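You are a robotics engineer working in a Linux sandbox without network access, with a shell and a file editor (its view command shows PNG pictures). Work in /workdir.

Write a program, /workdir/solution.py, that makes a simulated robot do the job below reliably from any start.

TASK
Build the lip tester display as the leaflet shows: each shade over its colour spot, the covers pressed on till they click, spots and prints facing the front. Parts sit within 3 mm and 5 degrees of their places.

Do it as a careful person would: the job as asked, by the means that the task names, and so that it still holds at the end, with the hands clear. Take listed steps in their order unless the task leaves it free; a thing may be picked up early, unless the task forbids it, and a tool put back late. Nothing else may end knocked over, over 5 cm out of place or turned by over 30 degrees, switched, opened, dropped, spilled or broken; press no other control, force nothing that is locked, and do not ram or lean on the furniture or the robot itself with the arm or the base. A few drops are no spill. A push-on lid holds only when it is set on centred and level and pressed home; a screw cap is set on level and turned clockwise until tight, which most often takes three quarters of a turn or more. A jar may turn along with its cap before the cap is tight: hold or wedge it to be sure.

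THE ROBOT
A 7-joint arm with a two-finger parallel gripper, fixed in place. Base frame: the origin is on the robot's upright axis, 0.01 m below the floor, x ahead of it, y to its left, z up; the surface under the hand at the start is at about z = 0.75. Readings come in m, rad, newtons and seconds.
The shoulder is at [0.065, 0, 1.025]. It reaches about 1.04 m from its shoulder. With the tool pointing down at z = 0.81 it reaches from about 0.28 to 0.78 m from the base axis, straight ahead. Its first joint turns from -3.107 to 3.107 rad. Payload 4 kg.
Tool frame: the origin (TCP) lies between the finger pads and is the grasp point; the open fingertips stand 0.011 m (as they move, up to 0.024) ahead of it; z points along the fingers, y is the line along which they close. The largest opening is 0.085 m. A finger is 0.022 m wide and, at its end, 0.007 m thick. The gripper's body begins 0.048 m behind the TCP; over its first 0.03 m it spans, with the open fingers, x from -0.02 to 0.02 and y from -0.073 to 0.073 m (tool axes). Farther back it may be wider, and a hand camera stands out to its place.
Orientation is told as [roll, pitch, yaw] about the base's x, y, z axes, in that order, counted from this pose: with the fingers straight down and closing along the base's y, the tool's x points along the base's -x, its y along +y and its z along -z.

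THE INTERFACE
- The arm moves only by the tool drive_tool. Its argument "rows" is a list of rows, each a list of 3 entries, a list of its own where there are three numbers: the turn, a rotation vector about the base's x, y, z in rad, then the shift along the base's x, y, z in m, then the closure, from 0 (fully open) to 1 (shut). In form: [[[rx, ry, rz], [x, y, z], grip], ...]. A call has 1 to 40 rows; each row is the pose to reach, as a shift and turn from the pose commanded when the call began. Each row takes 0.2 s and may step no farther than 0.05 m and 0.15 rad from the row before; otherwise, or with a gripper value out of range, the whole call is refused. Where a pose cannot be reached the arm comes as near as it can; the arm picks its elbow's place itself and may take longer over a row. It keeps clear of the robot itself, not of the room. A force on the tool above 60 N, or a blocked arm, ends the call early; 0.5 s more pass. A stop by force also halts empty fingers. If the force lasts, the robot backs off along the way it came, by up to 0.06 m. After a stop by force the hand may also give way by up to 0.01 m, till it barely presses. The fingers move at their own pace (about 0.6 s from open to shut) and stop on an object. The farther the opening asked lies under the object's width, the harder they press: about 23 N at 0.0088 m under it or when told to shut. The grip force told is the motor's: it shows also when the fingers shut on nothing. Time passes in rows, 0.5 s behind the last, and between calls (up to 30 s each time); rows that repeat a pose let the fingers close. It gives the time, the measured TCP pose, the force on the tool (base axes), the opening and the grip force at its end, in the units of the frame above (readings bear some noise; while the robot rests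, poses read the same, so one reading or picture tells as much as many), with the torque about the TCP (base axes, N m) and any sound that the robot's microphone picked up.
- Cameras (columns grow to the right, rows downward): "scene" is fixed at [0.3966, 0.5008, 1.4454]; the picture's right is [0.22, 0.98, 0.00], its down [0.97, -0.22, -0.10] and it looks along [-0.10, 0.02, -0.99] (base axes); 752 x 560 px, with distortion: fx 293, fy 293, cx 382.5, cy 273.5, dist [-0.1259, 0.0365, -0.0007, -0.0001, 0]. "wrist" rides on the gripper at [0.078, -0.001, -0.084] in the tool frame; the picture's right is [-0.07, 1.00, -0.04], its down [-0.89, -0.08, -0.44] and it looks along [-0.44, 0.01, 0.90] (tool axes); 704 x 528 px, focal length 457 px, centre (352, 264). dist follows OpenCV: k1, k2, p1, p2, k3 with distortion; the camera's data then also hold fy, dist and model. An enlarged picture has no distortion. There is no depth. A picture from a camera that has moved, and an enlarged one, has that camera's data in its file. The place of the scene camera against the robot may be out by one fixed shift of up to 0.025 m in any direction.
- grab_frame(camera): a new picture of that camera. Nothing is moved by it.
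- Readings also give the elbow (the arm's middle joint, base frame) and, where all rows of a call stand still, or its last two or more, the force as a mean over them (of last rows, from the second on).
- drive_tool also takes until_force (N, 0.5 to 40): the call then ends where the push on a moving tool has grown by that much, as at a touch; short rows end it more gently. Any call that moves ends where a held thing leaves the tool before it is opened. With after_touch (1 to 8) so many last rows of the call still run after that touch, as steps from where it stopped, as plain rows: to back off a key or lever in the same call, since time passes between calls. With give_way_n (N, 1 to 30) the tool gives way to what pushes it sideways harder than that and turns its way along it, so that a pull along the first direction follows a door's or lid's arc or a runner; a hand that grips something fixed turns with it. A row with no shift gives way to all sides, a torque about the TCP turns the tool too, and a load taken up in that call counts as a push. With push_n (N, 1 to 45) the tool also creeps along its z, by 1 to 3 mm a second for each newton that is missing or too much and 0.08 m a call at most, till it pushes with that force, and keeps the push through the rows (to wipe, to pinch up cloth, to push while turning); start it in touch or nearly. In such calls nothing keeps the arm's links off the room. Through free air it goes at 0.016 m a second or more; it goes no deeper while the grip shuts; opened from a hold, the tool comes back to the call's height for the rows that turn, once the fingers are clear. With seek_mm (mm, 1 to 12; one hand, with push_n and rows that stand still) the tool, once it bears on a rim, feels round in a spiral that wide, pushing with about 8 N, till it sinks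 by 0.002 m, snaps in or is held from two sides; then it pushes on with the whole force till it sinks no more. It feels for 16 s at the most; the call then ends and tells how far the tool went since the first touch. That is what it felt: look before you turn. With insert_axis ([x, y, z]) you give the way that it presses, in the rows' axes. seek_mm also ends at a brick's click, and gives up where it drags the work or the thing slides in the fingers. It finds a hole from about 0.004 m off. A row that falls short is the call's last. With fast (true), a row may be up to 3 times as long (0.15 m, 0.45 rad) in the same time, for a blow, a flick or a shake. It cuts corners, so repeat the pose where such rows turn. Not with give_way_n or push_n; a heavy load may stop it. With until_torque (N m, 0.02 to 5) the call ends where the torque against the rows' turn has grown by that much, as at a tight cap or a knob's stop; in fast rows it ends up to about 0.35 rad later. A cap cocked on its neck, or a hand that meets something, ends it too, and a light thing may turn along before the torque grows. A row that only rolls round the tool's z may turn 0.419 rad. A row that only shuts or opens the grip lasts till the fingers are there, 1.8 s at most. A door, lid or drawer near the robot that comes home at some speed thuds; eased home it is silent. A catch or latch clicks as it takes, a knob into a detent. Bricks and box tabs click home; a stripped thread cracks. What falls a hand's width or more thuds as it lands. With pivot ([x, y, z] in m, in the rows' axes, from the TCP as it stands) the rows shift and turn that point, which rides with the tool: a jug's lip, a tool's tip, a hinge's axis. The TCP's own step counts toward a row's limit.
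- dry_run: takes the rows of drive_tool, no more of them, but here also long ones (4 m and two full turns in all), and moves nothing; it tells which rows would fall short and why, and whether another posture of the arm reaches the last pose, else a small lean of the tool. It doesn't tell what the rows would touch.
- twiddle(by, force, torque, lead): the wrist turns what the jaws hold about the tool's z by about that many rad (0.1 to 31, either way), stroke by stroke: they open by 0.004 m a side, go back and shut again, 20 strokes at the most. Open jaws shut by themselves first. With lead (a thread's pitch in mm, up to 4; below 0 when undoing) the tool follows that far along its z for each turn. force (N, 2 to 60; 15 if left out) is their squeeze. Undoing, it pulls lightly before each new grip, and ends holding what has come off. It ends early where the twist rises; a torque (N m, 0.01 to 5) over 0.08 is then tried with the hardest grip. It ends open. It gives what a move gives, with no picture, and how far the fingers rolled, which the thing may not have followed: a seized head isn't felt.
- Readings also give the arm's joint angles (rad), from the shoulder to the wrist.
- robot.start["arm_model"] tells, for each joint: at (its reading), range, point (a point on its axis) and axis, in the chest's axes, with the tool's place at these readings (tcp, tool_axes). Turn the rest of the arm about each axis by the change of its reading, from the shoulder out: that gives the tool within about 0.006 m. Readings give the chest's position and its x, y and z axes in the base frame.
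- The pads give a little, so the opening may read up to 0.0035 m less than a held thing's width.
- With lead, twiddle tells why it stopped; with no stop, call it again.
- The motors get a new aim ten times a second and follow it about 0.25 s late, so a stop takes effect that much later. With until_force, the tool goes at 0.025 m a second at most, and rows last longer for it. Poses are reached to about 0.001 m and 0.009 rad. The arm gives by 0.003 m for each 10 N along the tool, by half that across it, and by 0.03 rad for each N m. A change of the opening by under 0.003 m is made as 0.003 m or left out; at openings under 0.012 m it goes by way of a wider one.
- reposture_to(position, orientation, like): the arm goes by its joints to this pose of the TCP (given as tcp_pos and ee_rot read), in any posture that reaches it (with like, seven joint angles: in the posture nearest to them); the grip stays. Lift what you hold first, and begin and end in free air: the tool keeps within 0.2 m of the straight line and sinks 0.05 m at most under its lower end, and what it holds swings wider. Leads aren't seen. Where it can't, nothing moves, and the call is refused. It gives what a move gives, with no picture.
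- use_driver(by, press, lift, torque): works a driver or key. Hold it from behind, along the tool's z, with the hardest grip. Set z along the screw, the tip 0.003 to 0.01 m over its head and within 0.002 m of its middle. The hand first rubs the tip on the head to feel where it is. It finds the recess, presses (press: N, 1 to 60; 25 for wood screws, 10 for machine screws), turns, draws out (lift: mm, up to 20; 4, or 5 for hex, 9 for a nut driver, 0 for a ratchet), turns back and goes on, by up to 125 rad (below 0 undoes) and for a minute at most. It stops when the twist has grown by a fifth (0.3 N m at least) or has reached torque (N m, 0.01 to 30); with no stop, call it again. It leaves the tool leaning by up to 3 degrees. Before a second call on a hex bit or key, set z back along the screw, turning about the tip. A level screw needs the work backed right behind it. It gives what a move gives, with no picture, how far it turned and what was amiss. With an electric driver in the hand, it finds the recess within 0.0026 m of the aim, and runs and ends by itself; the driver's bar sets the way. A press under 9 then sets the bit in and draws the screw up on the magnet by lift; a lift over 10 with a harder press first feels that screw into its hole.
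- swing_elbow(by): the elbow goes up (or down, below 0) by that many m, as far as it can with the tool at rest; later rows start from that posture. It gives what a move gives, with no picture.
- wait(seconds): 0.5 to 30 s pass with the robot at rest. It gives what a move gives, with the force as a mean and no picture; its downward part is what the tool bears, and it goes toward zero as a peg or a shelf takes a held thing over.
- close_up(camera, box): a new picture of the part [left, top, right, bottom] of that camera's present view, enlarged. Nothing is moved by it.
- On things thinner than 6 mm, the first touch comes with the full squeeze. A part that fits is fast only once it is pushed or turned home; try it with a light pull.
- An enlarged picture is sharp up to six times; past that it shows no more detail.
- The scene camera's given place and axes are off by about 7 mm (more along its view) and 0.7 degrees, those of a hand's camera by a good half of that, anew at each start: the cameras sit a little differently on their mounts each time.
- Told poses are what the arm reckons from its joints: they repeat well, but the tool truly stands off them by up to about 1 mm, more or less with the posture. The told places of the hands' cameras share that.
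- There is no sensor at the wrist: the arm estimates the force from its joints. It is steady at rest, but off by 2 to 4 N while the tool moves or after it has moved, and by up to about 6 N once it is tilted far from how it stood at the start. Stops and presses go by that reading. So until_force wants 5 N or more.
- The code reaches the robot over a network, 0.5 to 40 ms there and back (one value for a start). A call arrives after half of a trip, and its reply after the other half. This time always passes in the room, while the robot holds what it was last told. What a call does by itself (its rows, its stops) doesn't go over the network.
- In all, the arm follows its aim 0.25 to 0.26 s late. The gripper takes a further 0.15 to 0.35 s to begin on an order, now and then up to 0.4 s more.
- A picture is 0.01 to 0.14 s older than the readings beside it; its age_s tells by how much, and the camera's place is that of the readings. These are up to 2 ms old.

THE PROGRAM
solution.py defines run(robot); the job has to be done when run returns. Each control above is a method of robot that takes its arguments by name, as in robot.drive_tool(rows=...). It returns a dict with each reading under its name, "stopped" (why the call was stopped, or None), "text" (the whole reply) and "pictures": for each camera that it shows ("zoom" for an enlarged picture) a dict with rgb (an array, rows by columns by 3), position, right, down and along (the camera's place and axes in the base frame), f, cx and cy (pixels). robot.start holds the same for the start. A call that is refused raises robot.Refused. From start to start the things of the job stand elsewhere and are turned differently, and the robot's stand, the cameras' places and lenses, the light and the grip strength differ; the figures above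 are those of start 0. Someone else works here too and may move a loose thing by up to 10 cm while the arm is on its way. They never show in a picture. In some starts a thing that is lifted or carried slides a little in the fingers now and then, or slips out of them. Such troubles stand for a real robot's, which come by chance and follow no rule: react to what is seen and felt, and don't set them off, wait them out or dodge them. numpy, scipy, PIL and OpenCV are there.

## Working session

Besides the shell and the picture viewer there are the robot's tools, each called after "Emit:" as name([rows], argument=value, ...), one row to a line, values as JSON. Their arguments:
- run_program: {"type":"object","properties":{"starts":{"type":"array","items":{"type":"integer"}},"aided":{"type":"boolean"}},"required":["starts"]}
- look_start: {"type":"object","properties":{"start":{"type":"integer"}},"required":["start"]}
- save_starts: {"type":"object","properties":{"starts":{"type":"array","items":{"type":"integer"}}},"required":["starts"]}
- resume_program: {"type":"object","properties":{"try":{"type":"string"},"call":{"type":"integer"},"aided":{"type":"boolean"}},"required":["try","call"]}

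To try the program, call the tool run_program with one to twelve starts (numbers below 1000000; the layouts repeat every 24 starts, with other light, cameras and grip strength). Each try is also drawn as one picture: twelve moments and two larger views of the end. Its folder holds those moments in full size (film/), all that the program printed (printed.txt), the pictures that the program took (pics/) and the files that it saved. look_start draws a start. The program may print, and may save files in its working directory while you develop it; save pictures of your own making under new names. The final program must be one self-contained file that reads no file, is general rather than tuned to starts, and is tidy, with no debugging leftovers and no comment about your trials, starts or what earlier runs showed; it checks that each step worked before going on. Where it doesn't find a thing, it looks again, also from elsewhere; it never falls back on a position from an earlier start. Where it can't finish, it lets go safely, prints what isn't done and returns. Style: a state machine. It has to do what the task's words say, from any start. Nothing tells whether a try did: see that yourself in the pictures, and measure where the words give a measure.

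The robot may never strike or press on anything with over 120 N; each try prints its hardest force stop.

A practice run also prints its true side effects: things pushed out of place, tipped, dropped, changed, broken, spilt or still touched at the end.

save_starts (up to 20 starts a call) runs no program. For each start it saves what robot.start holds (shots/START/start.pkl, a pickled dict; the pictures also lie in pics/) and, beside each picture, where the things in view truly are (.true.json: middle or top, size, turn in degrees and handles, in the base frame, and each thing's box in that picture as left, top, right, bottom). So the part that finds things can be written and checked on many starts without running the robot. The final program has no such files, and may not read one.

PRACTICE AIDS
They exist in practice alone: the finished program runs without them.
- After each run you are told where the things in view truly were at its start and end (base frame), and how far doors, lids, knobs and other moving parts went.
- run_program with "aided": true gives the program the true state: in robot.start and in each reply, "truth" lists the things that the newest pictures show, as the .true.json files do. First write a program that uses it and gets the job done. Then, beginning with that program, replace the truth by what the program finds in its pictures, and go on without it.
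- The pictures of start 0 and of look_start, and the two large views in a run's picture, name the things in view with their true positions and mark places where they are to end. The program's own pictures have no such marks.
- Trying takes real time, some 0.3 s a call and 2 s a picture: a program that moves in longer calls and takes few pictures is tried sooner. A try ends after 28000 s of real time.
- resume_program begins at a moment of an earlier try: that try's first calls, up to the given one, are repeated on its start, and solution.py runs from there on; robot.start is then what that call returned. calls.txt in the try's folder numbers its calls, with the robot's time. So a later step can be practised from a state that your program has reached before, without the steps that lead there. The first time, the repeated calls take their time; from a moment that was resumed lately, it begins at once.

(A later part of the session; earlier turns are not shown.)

```bash
cd /workdir && wc -l src/*.py dev/*.py && cat build.py && cat src/10_head.py src/20_kit.py
```

```text
   143 src/10_head.py
   167 src/20_kit.py
   228 src/30_vision.py
   191 src/40_scene.py
   249 src/50_plan.py
    55 src/60_arm.py
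   242 src/70_scout.py
   173 src/80_job.py
    44 dev/data.py
    47 dev/debug_tail.py
    27 dev/exp0.py
    61 dev/lib0.py
    11 dev/mont.py
  1462 dev/sol.py
    34 dev/t1.py
     9 dev/t10.py
    26 dev/t11.py
    37 dev/t12.py
    14 dev/t13.py
    15 dev/t2.py
    18 dev/t3.py
    10 dev/t4.py
    13 dev/t5.py
     5 dev/t6.py
    10 dev/t7.py
    14 dev/t8.py
    12 dev/t9.py
    64 dev/vis0.py
  3381 total
"""python3 build.py [debug|none] : joins src/*.py; 'debug' appends dev/debug_tail.py"""
import glob, sys
text = '\n\n'.join(open(f).read().rstrip('\n') + '\n' for f in sorted(glob.glob('/workdir/src/*.py')))
open('/workdir/dev/sol.py', 'w').write(text)
mode = sys.argv[1] if len(sys.argv) > 1 else 'final'
if mode != 'none':
    open('/workdir/solution.py', 'w').write(text + ('' if mode == 'final' else '\n\n' + open(f'/workdir/dev/{mode}_tail.py').read()))
"""Builds the lip tester display.

The wrist camera finds the parts by fitting edge models of the kit, a planner chooses grasps that are in reach
and clear of everything seen, and each part is felt into its seat. A state machine runs the leaflet's steps.
Lengths are in metres, except in the kit's drawings, which are in millimetres at nominal size.
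Poses are 4 x 4 matrices in the base frame.
"""
import itertools
from collections import Counter, namedtuple
from functools import lru_cache

import cv2
import numpy as np
from scipy.cluster.hierarchy import fclusterdata
from scipy.optimize import linear_sum_assignment
from scipy.spatial.transform import Rotation

X, Y, Z = np.eye(3)
MM = 0.001


class Trouble(Exception):
    """A step did not work out."""


# ---------------------------------------------------------------- geometry

def unit(v):
    v = np.asarray(v, float)
    return v / np.maximum(np.linalg.norm(v, axis=-1, keepdims=True), 1e-12)


def wrap(angle):
    return (angle + np.pi) % (2 * np.pi) - np.pi


def heading(v):
    return np.arctan2(v[1], v[0])


def level(angle):
    """The level unit vector with this heading."""
    return np.array([np.cos(angle), np.sin(angle), 0.0])


def between(a, b):
    return np.arccos(np.clip(unit(a) @ unit(b), -1, 1))


def turn(rotvec):
    return cv2.Rodrigues(np.asarray(rotvec, float))[0]


def rotvec_of(matrix):
    return Rotation.from_matrix(matrix[:3, :3]).as_rotvec()


def pose(position=(0, 0, 0), axes=np.eye(3)):
    result = np.eye(4)
    result[:3, :3], result[:3, 3] = axes, position
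    return result


def inverse(frame):
    return pose(-frame[:3, :3].T @ frame[:3, 3], frame[:3, :3].T)


def apply(frame, points):
    return np.asarray(points, float) @ frame[:3, :3].T + frame[:3, 3]


def shifted(frame, shift):
    return pose(frame[:3, 3] + shift, frame[:3, :3])


def turned(frame, rotvec, pivot):
    rotation = turn(rotvec)
    return pose(pivot + rotation @ (frame[:3, 3] - pivot), rotation @ frame[:3, :3])


def swing(a, b):
    """The smallest rotation vector that takes direction a to direction b."""
    return unit(np.cross(a, b)) * between(a, b)


def apart(a, b):
    """Distance and angle between two poses."""
    cosine = (np.sum(a[:3, :3] * b[:3, :3]) - 1) / 2
    return np.linalg.norm(a[:3, 3] - b[:3, 3]), np.arccos(np.clip(cosine, -1, 1))


class Solid:
    """A box, or a cylinder about its own z."""

    def __init__(self, frame, half, round_=False):
        self.frame, self.half, self.round = frame, np.asarray(half, float), round_
        self.centre, self.radius = frame[:3, 3], np.linalg.norm(half)

    def moved(self, frame):
        return Solid(frame @ self.frame, self.half, self.round)

    def distance(self, points):
        """Signed distance of points from the surface."""
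        q = np.abs((points - self.centre) @ self.frame[:3, :3])
        if self.round:
            q = np.stack([np.hypot(q[..., 0], q[..., 1]), q[..., 2]], -1) - self.half[1:]
        else:
            q = q - self.half
        return np.linalg.norm(np.maximum(q, 0), axis=-1) + np.minimum(q.max(-1), 0)

    def hides(self, points, eye, grow):
        """Which points have this solid, grown by a margin, between them and the eye."""
        half = self.half + grow
        start = (points - self.centre) @ self.frame[:3, :3]
        way = (eye - points) @ self.frame[:3, :3] + 1e-12
        a, b = (-half - start) / way, (half - start) / way
        enter, leave = np.minimum(a, b), np.maximum(a, b)
        if self.round:
            square = (way[:, :2] ** 2).sum(1)
            middle = -(start[:, :2] * way[:, :2]).sum(1) / square
            spread = middle ** 2 - ((start[:, :2] ** 2).sum(1) - half[0] ** 2) / square
            spread = np.sign(spread) * np.sqrt(np.abs(spread))
            enter[:, 0], leave[:, 0] = middle - spread, middle + spread
        return np.maximum(enter.max(1), 0) < np.minimum(leave.min(1), 1)

    def surface(self, step):
        """Points all over the surface, about a step apart."""
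        axes = [np.linspace(-1, 1, int(np.ceil(2 * h / step)) + 1) for h in self.half]
        grid = np.stack(np.meshgrid(*axes), -1).reshape(-1, 3)
        grid = grid[np.abs(grid).max(1) == 1]
        if self.round:
            grid[:, :2] = unit(grid[:, :2]) * np.abs(grid[:, :2]).max(1, keepdims=True)
        return apply(self.frame, grid * self.half)


def box(x, y, z, round_=False):
    """A solid from its spans in mm; a single number stands for a span to both sides."""
    spans = np.array([(-s, s) if np.isscalar(s) else sorted(s) for s in (x, y, z)], float) * MM
    return Solid(pose(spans.mean(1)), (spans[:, 1] - spans[:, 0]) / 2, round_)


def rod(radius, low, high):
    return box(radius, radius, (low, high), True)
# ---------------------------------------------------------------- the kit
# Each part has its origin in the middle of its foot, z up and its front toward -y.
# Edges are rows of a point and the edge's direction there.

def line(a, b, count):
    a, b = np.array(a, float), np.array(b, float)
    share = (np.arange(count)[:, None] + 1) / (count + 1)
    return np.hstack([(a + share * (b - a)) * MM, np.tile(unit(b - a), (count, 1))])


def outline(corners, step):
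    pairs = zip(corners, corners[1:])
    return np.vstack([line(a, b, max(1, round(np.linalg.norm(np.subtract(a, b)) / step))) for a, b in pairs])


def rectangle(width, depth, z, step, x=0.0, y=0.0):
    signs = [(-1, -1), (1, -1), (1, 1), (-1, 1), (-1, -1)]
    return outline([(x + i * width / 2, y + j * depth / 2, z) for i, j in signs], step)


def circle(radius, z, count, x=0.0, y=0.0):
    angle = np.arange(count) * 2 * np.pi / count
    cos, sin = np.cos(angle), np.sin(angle)
    return np.c_[(x + radius * cos) * MM, (y + radius * sin) * MM, np.full(count, z * MM), -sin, cos, 0 * angle]


def card_edges(width, thickness, height, step):
    sides = [line((i * width / 2, j * thickness / 2, 22), (i * width / 2, j * thickness / 2, height), 6)
             for i in (-1, 1) for j in (-1, 1)]
    return [rectangle(width, thickness, height, step)] + sides


class Kind:
    """The drawing of one kind of thing. Tubes are (radius, low, high) of round parts and give their silhouettes."""

    def __init__(self, name, edges, solids, tubes=()):
        self.name, self.edges, self.solids, self.tubes = name, np.vstack(edges), solids, tubes
        self.height = max(s.centre[2] + s.half[2] for s in solids)
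        self.skin = np.vstack([s.surface(0.006 if s.radius < 0.07 else 0.01) for s in solids])


POCKETS = (-60, -20, 20, 60)
TRAY_POCKETS = (-63, -21, 21, 63)
PANEL_PROFILE = [(-45, 22), (-45, 36), (-33, 36), (-33, 46), (-17, 46), (-17, 36), (-2, 36), (-2, 76), (13.5, 76),
                 (13.5, 86), (29.5, 86), (29.5, 76), (45, 76), (45, 22)]

BASE = Kind('display base',
            [rectangle(230, 154, 24, 6), rectangle(9.6, 92, 24, 12, 95, 10), rectangle(9.6, 92, 24, 12, -95, 10),
             rectangle(164, 7.5, 24, 16, 0, 67), rectangle(123.5, 6.7, 24, 16, -40, -61.3),
             circle(15.2, 24, 20, 61.6, -54.6)],
            [box(115, 77, (0, 24))])
PANEL = Kind('side panel',
             [outline([(x, y, z) for y, z in PANEL_PROFILE], 5) for x in (-4, 4)]
             + [line((-4, y, z), (4, y, z), 3) for y, z in ((-45, 36), (-2, 76), (45, 76))],
             [box(4, 45, (0, 36)), box(4, (-2, 45), (30, 76)), box(4, (-33, -17), (30, 47)),
              box(4, (13.5, 29.5), (70, 87))])
LIPSTICK_BAR, GLOSS_BAR = (
    Kind(name,
         [rectangle(216, 38, 18, 6)] + [rectangle(9.1, 17.2, 18, 5, x) for x in (-95, 95)]
         + [circle(radius, 18, 12, x) for x in POCKETS],
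         [box(108, 19, (0, 18))])
    for name, radius in (('lipstick bar', 11.4), ('gloss bar', 10.2)))
HEADER = Kind('header card', card_edges(160, 5, 200, 8), [box(80, 2.5, (0, 200))])
STRIP = Kind('price strip', card_edges(120, 4, 38, 6), [box(60, 2, (0, 38))])
LIPSTICK = Kind('lipstick',
                [circle(10.2, 0.5, 16), circle(10.4, 28, 24), circle(7, 48, 16), circle(2, 67, 4)],
                [rod(10.5, 0, 28), rod(7, 27, 48), rod(5.7, 47, 60), rod(2.5, 59, 67)],
                [(10.5, 0, 28), (7, 28, 48), (5.7, 48, 58)])
GLOSS = Kind('lip gloss', [circle(9, 0.5, 12), circle(9, 52, 16), circle(9, 81.3, 24)], [rod(9, 0, 81.5)],
             [(9, 0, 82)])
COVER = Kind('cover', [circle(10.4, 0, 12), circle(10.5, 42, 12), circle(10.5, 45.3, 24)], [rod(10.5, 0, 45.5)],
             [(10.4, 0, 45)])
CUP = Kind('wand cup', [circle(13.7, 0.5, 16), circle(13.9, 49.7, 24), circle(11, 50, 20)],
           [rod(14, 0, 50), rod(9, 49, 63)], [(14, 0, 50)])
RACK = Kind('panel rack', [rectangle(190, 150, 26, 6, 0, 1.5)], [box(95, (-73.5, 76.5), (0, 26))])
FULL_RACK = Kind('full rack', [RACK.edges, rectangle(120, 4, 43, 10, 0, -56.5), rectangle(160, 5, 205, 10, 0, 56.5)],
                 RACK.solids)
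TRAY = Kind('tester tray', [rectangle(173, 172, 14, 8)] + [circle(11.4, 14, 12, x, 2.5) for x in TRAY_POCKETS],
            [box(86.5, 86, (0, 14))])
BARS = (LIPSTICK_BAR, GLOSS_BAR)
RACK_SLOTS = ((STRIP, -56.5, 0.0), (PANEL, -19.4, np.pi / 2), (PANEL, 19.4, np.pi / 2), (HEADER, 56.5, 0.0))


class Part:
    """A thing on the table and where it is believed to be."""

    def __init__(self, kind, frame, scale):
        self.kind, self.frame, self.scale = kind, frame, scale
        self.match = 0.0
        self.colour = None
        self.holder = None
        self.views = []

    def at(self, frame):
        return Part(self.kind, frame, self.scale)

    def point(self, *place):
        """Where a place of the drawing is."""
        return apply(self.frame, np.array(place, float) * MM * self.scale)

    def seat(self, x, y, z, yaw=0.0):
        """The pose of something that stands at a place of the drawing."""
        return pose(self.point(x, y, z), self.frame[:3, :3] @ turn(Z * yaw))

    @property
    def centre(self):
        return self.point(0, 0, self.kind.height / MM / 2)

    @property
    def axis(self):
        return self.frame[:3, 2]

    @property
    def upright(self):
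        return self.axis[2] > 0.9

    def solids(self):
        return [Solid(self.frame @ pose(s.centre * self.scale), s.half * self.scale, s.round)
                for s in self.kind.solids]

    def skin(self):
        return apply(self.frame, self.kind.skin * self.scale)

    def edges(self, eye):
        """Edge points and directions in the part's own frame, with the silhouettes that this eye sees."""
        edges = [self.kind.edges]
        eye = apply(inverse(self.frame), eye) / self.scale
        for radius, low, high in self.kind.tubes:
            ratio = radius * MM / max(np.hypot(eye[0], eye[1]), 1e-9)
            if ratio < 0.3:
                for side in (-1, 1):
                    rim = level(heading(eye) + side * np.arccos(ratio)) * radius
                    edges.append(line(rim + Z * low, rim + Z * high, round((high - low) / 5)))
        edges = np.vstack(edges)
        return edges[:, :3], edges[:, 3:]


# ---------------------------------------------------------------- the hand

OPEN = 0.085


def tip_reach(gap):
    """How far the fingertips stand ahead of the TCP at this opening."""
    return np.sqrt(0.057 ** 2 - (gap / 2 - 0.006) ** 2) - 0.0327


def link(a, b, width):
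    """A bar of the finger's linkage between two joints (y, z)."""
    a, b = np.r_[0, a] * MM, np.r_[0, b] * MM
    along = unit(b - a)
    return box(width, 6.5, (-4, np.linalg.norm(b - a) / MM + 4)).moved(pose(a, np.c_[X, np.cross(along, X), along]))


def finger_solids(gap):
    g, t = gap / 2 / MM, tip_reach(gap) / MM
    root, inner, outer = np.array([(13.2, -77.5), (g + 7.5, t - 44.5), (g + 25.5, t - 51)])
    knuckle = [np.interp(g, (0, 13.5, 42.5), places) for places in ((55.5, 59.5, 64), (-63.7, -70, -87.6))]
    finger = [box(11, (g, g + 7.5), (t - 37.5, t)), box(7.5, (g + 7, g + 13.3), (t - 40, t - 7)),
              link(inner, outer, 14), link(inner, (2 * inner + root) / 3, 14), link((3 * inner + 2 * root) / 5, root, 19.5),
              link(outer, knuckle, 14), link(knuckle, (35, -87), 7)]
    return [solid.moved(pose(axes=turn(Z * angle))) for solid in finger for angle in (0, np.pi)]


HAND_BODY = [box(15, 24, (-64, -49)), box(20, 43, (-100, -64)), box(30, 36, (-100, -78)), rod(41, -340, -96),
             box((60, 102), 22, (-135, -88)), box((38, 70), 10, (-142, -115)), box((38, 86), 47, (-180, -145)),
             box((-56, -28), 20, (-130, -86))]
```

```bash
cd /workdir && cat src/30_vision.py
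```

```text
# ---------------------------------------------------------------- pictures

class View:
    """A picture of the wrist camera. The mount is the correction of the camera's told pose, shared by all views."""

    def __init__(self, picture, mount, blockers=()):
        axes = np.array([picture['right'], picture['down'], picture['along']]).T
        self.told = pose(picture['position'], turn(rotvec_of(axes)))
        self.mount, self.blockers = mount, list(blockers)
        self.focal, self.middle = picture['f'], np.array([picture['cx'], picture['cy']]) - 0.5
        self.rgb = np.asarray(picture['rgb'])
        self.size = np.array(self.rgb.shape[1::-1])
        self.tones = cv2.GaussianBlur(np.sqrt(self.rgb.astype(np.float32) + 6) * 16, (0, 0), 0.7)
        self.grain = np.median(np.linalg.norm(self.tones[::4, 2::4] - self.tones[::4, :-2:4], axis=2)) / 2

    @property
    def frame(self):
        return self.told @ self.mount

    @property
    def eye(self):
        return self.frame[:3, 3]

    def project(self, points):
        local = apply(inverse(self.frame), points)
        return local[..., :2] / np.maximum(local[..., 2:], 1e-3) * self.focal + self.middle

    def rays(self, pixels):
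        return unit(np.c_[(pixels - self.middle) / self.focal, np.ones(len(pixels))] @ self.frame[:3, :3].T)

    def frames(self, points, border=4):
        pixels = self.project(points)
        return np.all((pixels > border) & (pixels < self.size - 1 - border), -1)

    def sees(self, points, solids=(), own=()):
        """Which points are in the picture and hidden by nothing known."""
        return self.frames(points) & in_sight(points, self.eye, [(own, -0.0007), (solids, 0), (self.blockers, 0.003)])

    def colours(self, points):
        pixels = self.project(points).astype(np.float32).reshape(-1, points.shape[-2], 2)
        found = cv2.remap(self.rgb, pixels, None, cv2.INTER_LINEAR, borderMode=cv2.BORDER_REPLICATE)
        return found.reshape(points.shape).astype(float)

    def edges_near(self, points, directions, reach):
        """Looks across each model edge. Gives the pixels found, the normals, the offsets and the strengths."""
        pixels = self.project(points)
        along = unit(self.project(points + directions * 1e-4) - pixels)
        across = along[:, ::-1] * [-1, 1]
        span = int(np.ceil(max(2.5, reach * self.focal / np.linalg.norm(points.mean(0) - self.eye))))
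        steps = np.arange(-span - 2, span + 3)
        grid = (pixels[:, None, None] + steps[:, None] * across[:, None, None]
                + np.arange(-2, 3)[:, None, None] * along[:, None, None]).astype(np.float32)
        patch = cv2.remap(self.tones, grid.reshape(-1, len(steps), 2), None, cv2.INTER_LINEAR,
                          borderMode=cv2.BORDER_REPLICATE).reshape(len(points), 5, len(steps), 3)
        profile = patch.mean(1)
        slope = np.linalg.norm(profile[:, 2:] - profile[:, :-2], axis=2) / 2
        askew = np.linalg.norm(patch[:, 3] - patch[:, 1], axis=2)[:, 2:-2] / 2
        here = slope[:, 1:-1]
        peaks = np.where((here >= slope[:, :-2]) & (here >= slope[:, 2:]) & (askew < 0.5 * here + self.grain), here, 0)
        best = (np.sqrt(peaks) * np.exp(-0.5 * (steps[2:-2] / span) ** 2)).argmax(1)
        rows = np.arange(len(points))
        before, top, after = (slope[rows, best + k] for k in range(3))
        offset = steps[best + 2] + np.clip((before - after) / np.minimum(before - 2 * top + after, -1e-6) / 2, -0.5, 0.5)
        return pixels + offset[:, None] * across, across, offset, peaks[rows, best] / (1.2 + 1.5 * self.grain)

    def from_above(self, corner, cell, size):
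        """The picture laid on the level plane through the corner of a grid, and where it is valid."""
        local = inverse(self.frame)
        plane = np.c_[local[:3, 0] * cell, local[:3, 1] * cell, apply(local, corner)]
        warp = np.array([[self.focal, 0, self.middle[0]], [0, self.focal, self.middle[1]], [0, 0, 1]]) @ plane
        valid = np.zeros(self.rgb.shape[:2], np.uint8)
        valid[4:-4, 4:-4] = 1
        for solid in self.blockers:
            corners = Solid(solid.frame, solid.half + 0.003).surface(1.0)
            if apply(local, corners)[:, 2].min() > 0.005:
                cv2.fillConvexPoly(valid, cv2.convexHull(self.project(corners).astype(np.int32)), 0)
        blur = 0.4 * cell * self.focal / (self.eye[2] - corner[2])
        tones = cv2.GaussianBlur(self.tones, (0, 0), blur) if blur > 0.5 else self.tones
        flags = cv2.INTER_LINEAR | cv2.WARP_INVERSE_MAP
        return cv2.warpPerspective(tones, warp, size, flags=flags), cv2.warpPerspective(valid, warp, size, flags=flags)


def in_sight(points, eye, groups):
    """Which points the eye can see past groups of (solids, margin)."""
    clear = np.ones(len(points), bool)
    middle = points.mean(0)
    spread, way = np.linalg.norm(points - middle, axis=1).max(), unit(eye - middle)
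    for solids, margin in groups:
        for solid in solids:
            offset = solid.centre - middle
            if offset @ offset - (offset @ way) ** 2 < (solid.radius + spread + 0.004) ** 2:
                clear &= ~solid.hides(points, eye, margin)
    return clear


def freedom(shifts=(), turns=()):
    """The ways in which a fit may move a part, each as long as it is likely to be."""
    return np.array([np.r_[v, 0, 0, 0] for v in shifts] + [np.r_[0, 0, 0, v] for v in turns])


def resting(part, slack=0.005, rise=0.0003, lean=0.0):
    """The freedom of a part that rests on something."""
    return freedom([X * slack, Y * slack, Z * rise], [Z * slack / np.ptp(part.kind.skin) * 3, X * lean, Y * lean])


def edge_equations(part, view, points, directions, reach):
    """For each edge found: its place, the gradient and size of its miss, and its weight."""
    places = apply(part.frame, points * part.scale)
    pixels, across, _, strength = view.edges_near(places, directions @ part.frame[:3, :3].T, reach)
    normals = unit(np.cross(view.rays(pixels), view.rays(pixels + across[:, ::-1] * [-1, 1])))
    noise = np.hypot(0.0003, 0.7 * np.linalg.norm(places.mean(0) - view.eye) / view.focal)
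    weight = np.clip(strength - 0.8, 0, 1) * min(1.0, 30 / len(points)) / noise ** 2
    return places, normals, ((places - view.eye) * normals).sum(1), weight


def visible_edges(part, views, solids):
    found, own = [], part.solids()
    for view in views:
        points, directions = part.edges(view.eye)
        places = apply(part.frame, points * part.scale)
        if view.frames(places).sum() >= 8:
            seen = view.sees(places, solids, own)
            if seen.sum() >= 8:
                found.append((view, points[seen], directions[seen]))
    return found


def agreement(part, sightings):
    """The share of the part's visible edges that the pictures bear out."""
    marks = [np.zeros(4)]
    for view, points, directions in sightings:
        places = apply(part.frame, points * part.scale)
        _, _, offset, strength = view.edges_near(places, directions @ part.frame[:3, :3].T, 0.001)
        near = np.abs(offset) < max(1.2, 0.0011 * view.focal / np.linalg.norm(places.mean(0) - view.eye))
        marks.append(near * np.clip(strength - 0.5, 0, 1))
    return np.concatenate(marks).mean()


def fit(part, views, ways, solids=(), reach=0.004, sizing=0.0, mounting=0.0):
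    """Moves a part until its edges lie on those in the pictures, and notes how well they then agree.

    With sizing its scale is fitted too, with mounting the camera's mount.
    """
    total = np.zeros(len(ways) + 7)
    reaches = [r for r in (0.016, 0.012, 0.008, 0.006, 0.004, 0.003, 0.002, 0.0015, 0.001) if r <= reach]
    sightings = visible_edges(part, views, solids)
    for span in reaches if sightings else ():
        rows, misses, weights, centre = [], [], [], part.centre
        for view, points, directions in sightings:
            places, normals, miss, weight = edge_equations(part, view, points, directions, span)
            camera = view.frame[:3, :3]
            rows.append(np.c_[np.c_[normals, np.cross(places - centre, normals)] @ ways.T,
                              ((places - part.frame[:3, 3]) * normals).sum(1) * sizing,
                              -normals @ camera * 0.004 * mounting,
                              -np.cross(places - view.eye, normals) @ camera * 0.008 * mounting])
            misses.append(miss)
            weights.append(weight)
        rows, misses, weights = np.vstack(rows), np.concatenate(misses), np.concatenate(weights)
        step = np.zeros(len(total))
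        for softness in (1.0, 0.6, 0.4, 0.4):
            trust = weights / (1 + ((misses + rows @ step) / (softness * span)) ** 2) ** 2
            step = -np.linalg.solve((rows.T * trust) @ rows + np.eye(len(total)), (rows.T * trust) @ misses + total)
        total += step
        motion = step[:-7] @ ways
        part.frame = shifted(turned(part.frame, motion[3:], centre), motion[:3])
        part.scale *= 1 + step[-7] * sizing
        if mounting:
            views[0].mount[:] = views[0].mount @ pose(step[-6:-3] * 0.004 * mounting, turn(step[-3:] * 0.008 * mounting))
    part.match = agreement(part, visible_edges(part, views, solids) if reach > 0.002 else sightings)
    return part


class Chart:
    """The directions of edges on level planes, averaged over views, in which parts are searched by template."""

    def __init__(self, views, low, high, cell):
        self.views, self.low, self.cell = views, np.array(low[:2], float), cell
        self.size = tuple(int(n) for n in np.ceil((np.array(high[:2]) - self.low) / cell))
        self.layers = {}

    def layer(self, height):
        key = round(height / 0.002)
        if key not in self.layers:
            total, count = 0, 0
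            for view in self.views:
                tones, valid = view.from_above(np.r_[self.low, height], self.cell, self.size)
                dx, dy = (cv2.Sobel(tones, cv2.CV_32F, i, 1 - i, scale=1 / 8) for i in (1, 0))
                xx, yy, xy = (np.einsum('ijk,ijk->ij', a, b) for a, b in ((dx, dx), (dy, dy), (dx, dy)))
                valid = cv2.erode(valid, np.ones((3, 3))).astype(np.float32)
                total = total + np.dstack([xx - yy, 2 * xy]) * (valid / (xx + yy + (3 + view.grain) ** 2))[..., None]
                count = count + valid
            self.layers[key] = (total / (count + 0.3)[..., None]).astype(np.float32)
        return self.layers[key]

    def search(self, part, yaws, count):
        """The best places for a part, given at x = y = 0, as copies of it that are shifted and turned about z."""
        points, directions = part.edges(Z * 100)
        places, directions = apply(part.frame, points * part.scale), directions @ part.frame[:3, :3].T
        if part.upright:
            keep = (np.abs(directions[:, 2]) < 0.1) & (points[:, 2] > 0.005)
        else:
            keep = np.abs(directions[:, 2]) < 0.8
            places[:, 2] = part.centre[2]
        places, directions = places[keep], directions[keep]
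        half = int(np.linalg.norm(places[:, :2], axis=1).max() / self.cell) + 2
        heights = places[:, 2].round(4)
        layers = {h: cv2.copyMakeBorder(self.layer(h), *[half] * 4, cv2.BORDER_CONSTANT) for h in set(heights)}
        best, best_yaw = np.zeros(self.size[::-1], np.float32), np.zeros(self.size[::-1])
        for yaw in yaws:
            cells = np.round((places @ turn(Z * yaw).T)[:, :2] / self.cell).astype(int) + half
            angle = 2 * (np.arctan2(directions[:, 1], directions[:, 0]) + yaw)
            score = 0
            for height, layer in layers.items():
                template, mine = np.zeros((2 * half + 1, 2 * half + 1, 2), np.float32), heights == height
                np.add.at(template, (cells[mine, 1], cells[mine, 0]), -np.c_[np.cos(angle), np.sin(angle)][mine])
                score = score + cv2.matchTemplate(layer, template / len(places), cv2.TM_CCORR)
            best_yaw[score > best] = yaw
            best = np.maximum(best, score)
        found = []
        for _ in range(count):
            _, score, _, (i, j) = cv2.minMaxLoc(best)
            if score <= 0:
                break
            place = np.r_[self.low + np.array([i, j]) * self.cell, 0]
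            found.append(part.at(pose(place, turn(Z * best_yaw[j, i])) @ part.frame))
            found[-1].match = score
            cv2.circle(best, (i, j), int(0.012 / self.cell), 0, -1)
        return found
```

```bash
cd /workdir && cat src/40_scene.py src/60_arm.py
```

```text
# ---------------------------------------------------------------- colours

def tint(rgb):
    """A colour without its brightness."""
    rgb = np.asarray(rgb, float) + 4
    return rgb / rgb.sum(-1, keepdims=True)


def side_colour(part, views, solids, low, high):
    """The colour of a round part's side between two heights of its drawing, or None where no view shows it."""
    samples = []
    for view in views:
        eye = apply(inverse(part.frame), view.eye)
        if np.hypot(eye[0], eye[1]) > 0.3 * abs(eye[2]):
            points = np.array([part.point(*level(heading(eye) + side) * part.kind.tubes[0][0] + Z * z)
                               for side in (-0.6, -0.3, 0.3, 0.6) for z in np.linspace(low, high, 6)])
            samples.extend(view.colours(points)[view.sees(points, solids)])
    return np.median(samples, axis=0) if len(samples) > 8 else None


def face_colours(part, views, solids, places, normal):
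    """The colours at places of a flat face in the view that shows them best, or None."""
    points, normal = np.array([part.point(*place) for place in places]), part.frame[:3, :3] @ normal
    for view in sorted(views, key=lambda v: -unit(v.eye - points.mean(0)) @ normal):
        if unit(view.eye - points.mean(0)) @ normal > 0.22 and view.sees(points, solids).all():
            return view.colours(points)
    return None


def spot_colours(bar, views, solids):
    """The colours of the spots on the bar's front: none if it is plain, None if it is not seen."""
    places = [(x + dx, -19, z) for x in POCKETS + (-95, -85, 85, 95) for dx in (-4, 0, 4) for z in (8, 9, 10)]
    colours = face_colours(bar, views, solids, places, -Y)
    if colours is None:
        return None
    colours = np.median(colours.reshape(8, 9, 3), axis=1)
    contrast = np.linalg.norm(tint(colours[:4]) - np.median(tint(colours[4:]), axis=0), axis=1)
    return list(colours[:4]) if np.median(contrast) > 0.09 else []


def print_contrast(card, views, solids):
    """How much the colour changes over the card's front, or None if that is not seen."""
    width, thickness, height = card.kind.solids[0].half / MM * 2
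    heights = np.linspace(max(25, height * 0.6), height * 0.88, 8)
    places = [(x, -thickness / 2, z) for x in np.linspace(-0.4, 0.4, 40) * width for z in heights]
    colours = face_colours(card, views, solids, places, -Y)
    if colours is None:
        return None
    shades = np.log(colours.sum(1) + 30).reshape(40, 8)
    return np.abs(np.diff(shades, axis=0)).mean(0).max()


def top_up(part, views, solids):
    """Tells the ends of a lying tube apart by their colour and turns it over if need be."""
    height = part.kind.height / MM
    foot, top = (side_colour(part, views, solids, z, z + 2) for z in (1, height - 3))
    if foot is not None and top is not None and (tint(top).min() < tint(foot).min()) != (part.kind is COVER):
        part.frame = turned(part.frame, part.frame[:3, 0] * np.pi, part.centre)


# ---------------------------------------------------------------- other things on the table

def textured_points(views):
    """Points in space from features that two views share."""
    sift, matcher, points = cv2.SIFT_create(700), cv2.BFMatcher(), [np.zeros((0, 3))]
    features = [(view, *sift.detectAndCompute(cv2.cvtColor(view.rgb, cv2.COLOR_RGB2GRAY), None)) for view in views]
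    for (a, keys_a, marks_a), (b, keys_b, marks_b) in itertools.combinations(features, 2):
        if min(len(keys_a), len(keys_b)) < 10 or not 0.08 < np.linalg.norm(a.eye - b.eye) < 0.4:
            continue
        pairs = [m for m, n in matcher.knnMatch(marks_a, marks_b, k=2) if m.distance < 0.8 * n.distance]
        if pairs:
            ray_a = a.rays(np.array([keys_a[m.queryIdx].pt for m in pairs]))
            ray_b = b.rays(np.array([keys_b[m.trainIdx].pt for m in pairs]))
            normal, base = np.cross(ray_a, ray_b), b.eye - a.eye
            depth = (np.cross(base, ray_b) * normal).sum(1) / np.maximum((normal ** 2).sum(1), 1e-9)
            good = (np.abs(unit(normal) @ base) < 0.0012) & (depth > 0.1) & (depth < 0.8)
            points.append((a.eye + depth[:, None] * ray_a)[good])
    return np.unique(np.vstack(points).round(3), axis=0)


def board_through(points, floor):
    """The leaning board that most of the points lie on, or None."""
    triples = points[np.random.default_rng(0).integers(len(points), size=(300, 3))]
    normals = unit(np.cross(triples[:, 1] - triples[:, 0], triples[:, 2] - triples[:, 0]))
    on = np.abs(normals @ points.T - (normals * triples[:, 0]).sum(1, keepdims=True)) < 0.004
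    on &= (np.hypot(normals[:, 0], normals[:, 1]) > 0.4)[:, None]
    points = points[on[on.sum(1).argmax()]]
    if len(points) < 15:
        return None
    middle = points.mean(0)
    normal = np.linalg.svd(points - middle, full_matrices=False)[2][2]
    normal *= np.sign(normal[2])
    across = unit(np.cross(Z, normal))
    up = np.cross(normal, across)
    foot = middle + up * (floor - middle[2]) / up[2]
    along = (points - foot) @ across / MM
    return box((along.min() - 45, along.max() + 45), (-10, 420), (-60, 2)).moved(pose(foot, np.c_[across, up, normal]))


def clutter_in(views, known, floor):
    """Solids for the printed things that are not of the kit: leaflets and cartons."""
    points = textured_points(views)
    keep = points[:, 2] > floor + 0.012
    for solid in known:
        keep &= solid.distance(points) > 0.015
    points, solids = points[keep], []
    if len(points) < 2:
        return solids
    groups = fclusterdata(points, 0.07, 'distance')
    for group in (points[groups == label] for label in np.unique(groups)):
        if len(group) >= 15 and group[:, 2].max() > floor + 0.07:
            solids.append(board_through(group, floor))
        elif len(group) >= 8 and np.median(group[:, 2]) < floor + 0.06:
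            middle = np.median(group, axis=0)
            solids.append(rod(28, (floor - middle[2]) / MM, 0).moved(pose(middle)))
    return [solid for solid in solids if solid]


# ---------------------------------------------------------------- the table

STANDING, LYING = np.eye(3), turn(Y * np.pi / 2)
FOUND = 0.5


class Scene:
    """All that is known about the table."""

    def __init__(self, base):
        self.base, self.parts, self.clutter = base, [base], []
        self.floor, self.scale = base.frame[2, 3], base.scale

    def all(self, kind):
        return [part for part in self.parts if part.kind is kind]

    def add(self, part, holder=None):
        part.holder = holder
        self.parts.append(part)
        return part

    def group(self, part):
        """The part and all that it carries."""
        return [part] + [p for child in self.parts if child.holder is part for p in self.group(child)]

    def move(self, part, frame):
        change = frame @ inverse(part.frame)
        for member in self.group(part):
            member.frame = change @ member.frame

    def solids(self, but=()):
        return [solid for part in self.parts if part not in but for solid in part.solids()]

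    def obstacles(self, but=()):
        return self.solids(but) + self.clutter + [Solid(pose(Z * (self.floor - 0.1)), (3, 3, 0.1))]

    def surfaces(self):
        """The heights of the level surfaces on which something may rest."""
        return [self.floor] + [p.point(0, 0, p.kind.height / MM)[2] for p in self.parts if p.kind in (TRAY, BASE)]

    def candidates(self, kind, chart, attitude, heights, count, but=()):
        """The likeliest places of a kind of thing that no known part takes up, fitted to the chart's views."""
        solids, found = self.solids(but), []
        size = np.ptp(kind.skin, axis=0).max()
        standing = attitude is STANDING
        yaws = [0.0] if kind.tubes and standing else np.arange(0, 2 * np.pi, 2.5 * chart.cell / size)
        for height in heights:
            frame = pose(Z * (height - (kind.skin @ attitude[2]).min() * self.scale), attitude)
            places = [place for place in chart.search(Part(kind, frame, self.scale), yaws, 3 * count)
                      if not self.taken(place, solids)]
            for part in places[:count]:
                ways = resting(part, 0.003) if standing else resting(part, 0.003, 0.004, 0.004 / size)
                fit(part, chart.views, ways, solids)
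                if not standing and kind in (COVER, GLOSS) and part.match > 0.35:
                    top_up(part, chart.views, solids)
                    fit(part, chart.views, ways, solids, reach=0.003)
                found.append(part)
        return sorted(found, key=lambda part: -part.match)

    @staticmethod
    def taken(part, solids):
        """Whether the middle of the part lies in or against one of the solids."""
        room = 0.6 * part.kind.solids[0].half.min()
        return any(np.linalg.norm(s.centre - part.centre) < s.radius + room and s.distance(part.centre) < room
                   for s in solids)

    def adopt(self, candidates, count):
        """Adds the best of the candidates that keep clear of each other, up to a count."""
        added = []
        for part in sorted(candidates, key=lambda part: -part.match):
            if len(added) < count and part.match > FOUND and not self.taken(part, self.solids()):
                added.append(self.add(part))
        return added
# ---------------------------------------------------------------- the arm

class Arm:
    """Moves the tool. Rows are reckoned from the measured pose, so a short move takes up what a long one missed."""

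    def __init__(self, robot):
        self.robot, self.opening, self.sounds = robot, OPEN, []
        self.note(robot.start)

    def note(self, reply):
        self.frame = pose(reply['tcp_pos'], Rotation.from_euler('xyz', reply['ee_rot']).as_matrix() @ DOWN)
        self.gap, self.force, self.joints = reply['finger_gap'], reply['contact_force'], reply['joint angles']
        if reply.get('heard'):
            self.sounds.append(str(reply['heard']))
        return reply

    def drive(self, frames, **options):
        """Runs through the poses and tells whether it got to the last."""
        closure = float(np.clip(1 - self.opening / OPEN, 0, 1))
        for first in range(0, len(frames), 40):
            rows = [[rotvec_of(frame @ inverse(self.frame)).tolist(), (frame - self.frame)[:3, 3].tolist(), closure]
                    for frame in frames[first:first + 40]]
            reply = self.note(self.robot.drive_tool(rows=rows, **options))
            if reply['stopped'] or 'out of reach' in reply['text']:
                return False
        return True

    def follow(self, way, pace):
        frames = rows_along(way, pace)
        return self.drive([*frames, frames[-1]])

    def line_to(self, goal, step, **options):
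        start = self.frame
        count = int(max(np.divide(apart(start, goal), (step, 0.04)))) + 1
        shift, rotvec = (goal - start)[:3, 3], rotvec_of(goal @ inverse(start))
        return self.drive([shifted(turned(start, rotvec * share, start[:3, 3]), shift * share)
                           for share in np.arange(1, count + 1) / count], **options)

    def shift(self, by, step, **options):
        return self.line_to(shifted(self.frame, by), step, **options)

    def open_to(self, gap):
        self.opening = gap
        self.drive([self.frame])

    def seek(self):
        self.drive([self.frame] * 2, push_n=10, seek_mm=4, insert_axis=[0, 0, -1])

    def unwind(self):
        """Takes up the plain posture, elbow up, high over the table."""
        bearing = float(np.clip(stances_of(self.frame[None])[0, 0], 0, 1.2))
        home = frames_of(np.array([[bearing, 0.45, 0.385, 0, 0, 0]]))[0]
        angles = Rotation.from_matrix(home[:3, :3] @ DOWN).as_euler('xyz')
        self.note(self.robot.reposture_to(position=home[:3, 3].tolist(), orientation=angles.tolist(),
                                          like=[bearing, 0.33, 0, 1.3, 0, 1.5, 0]))
```

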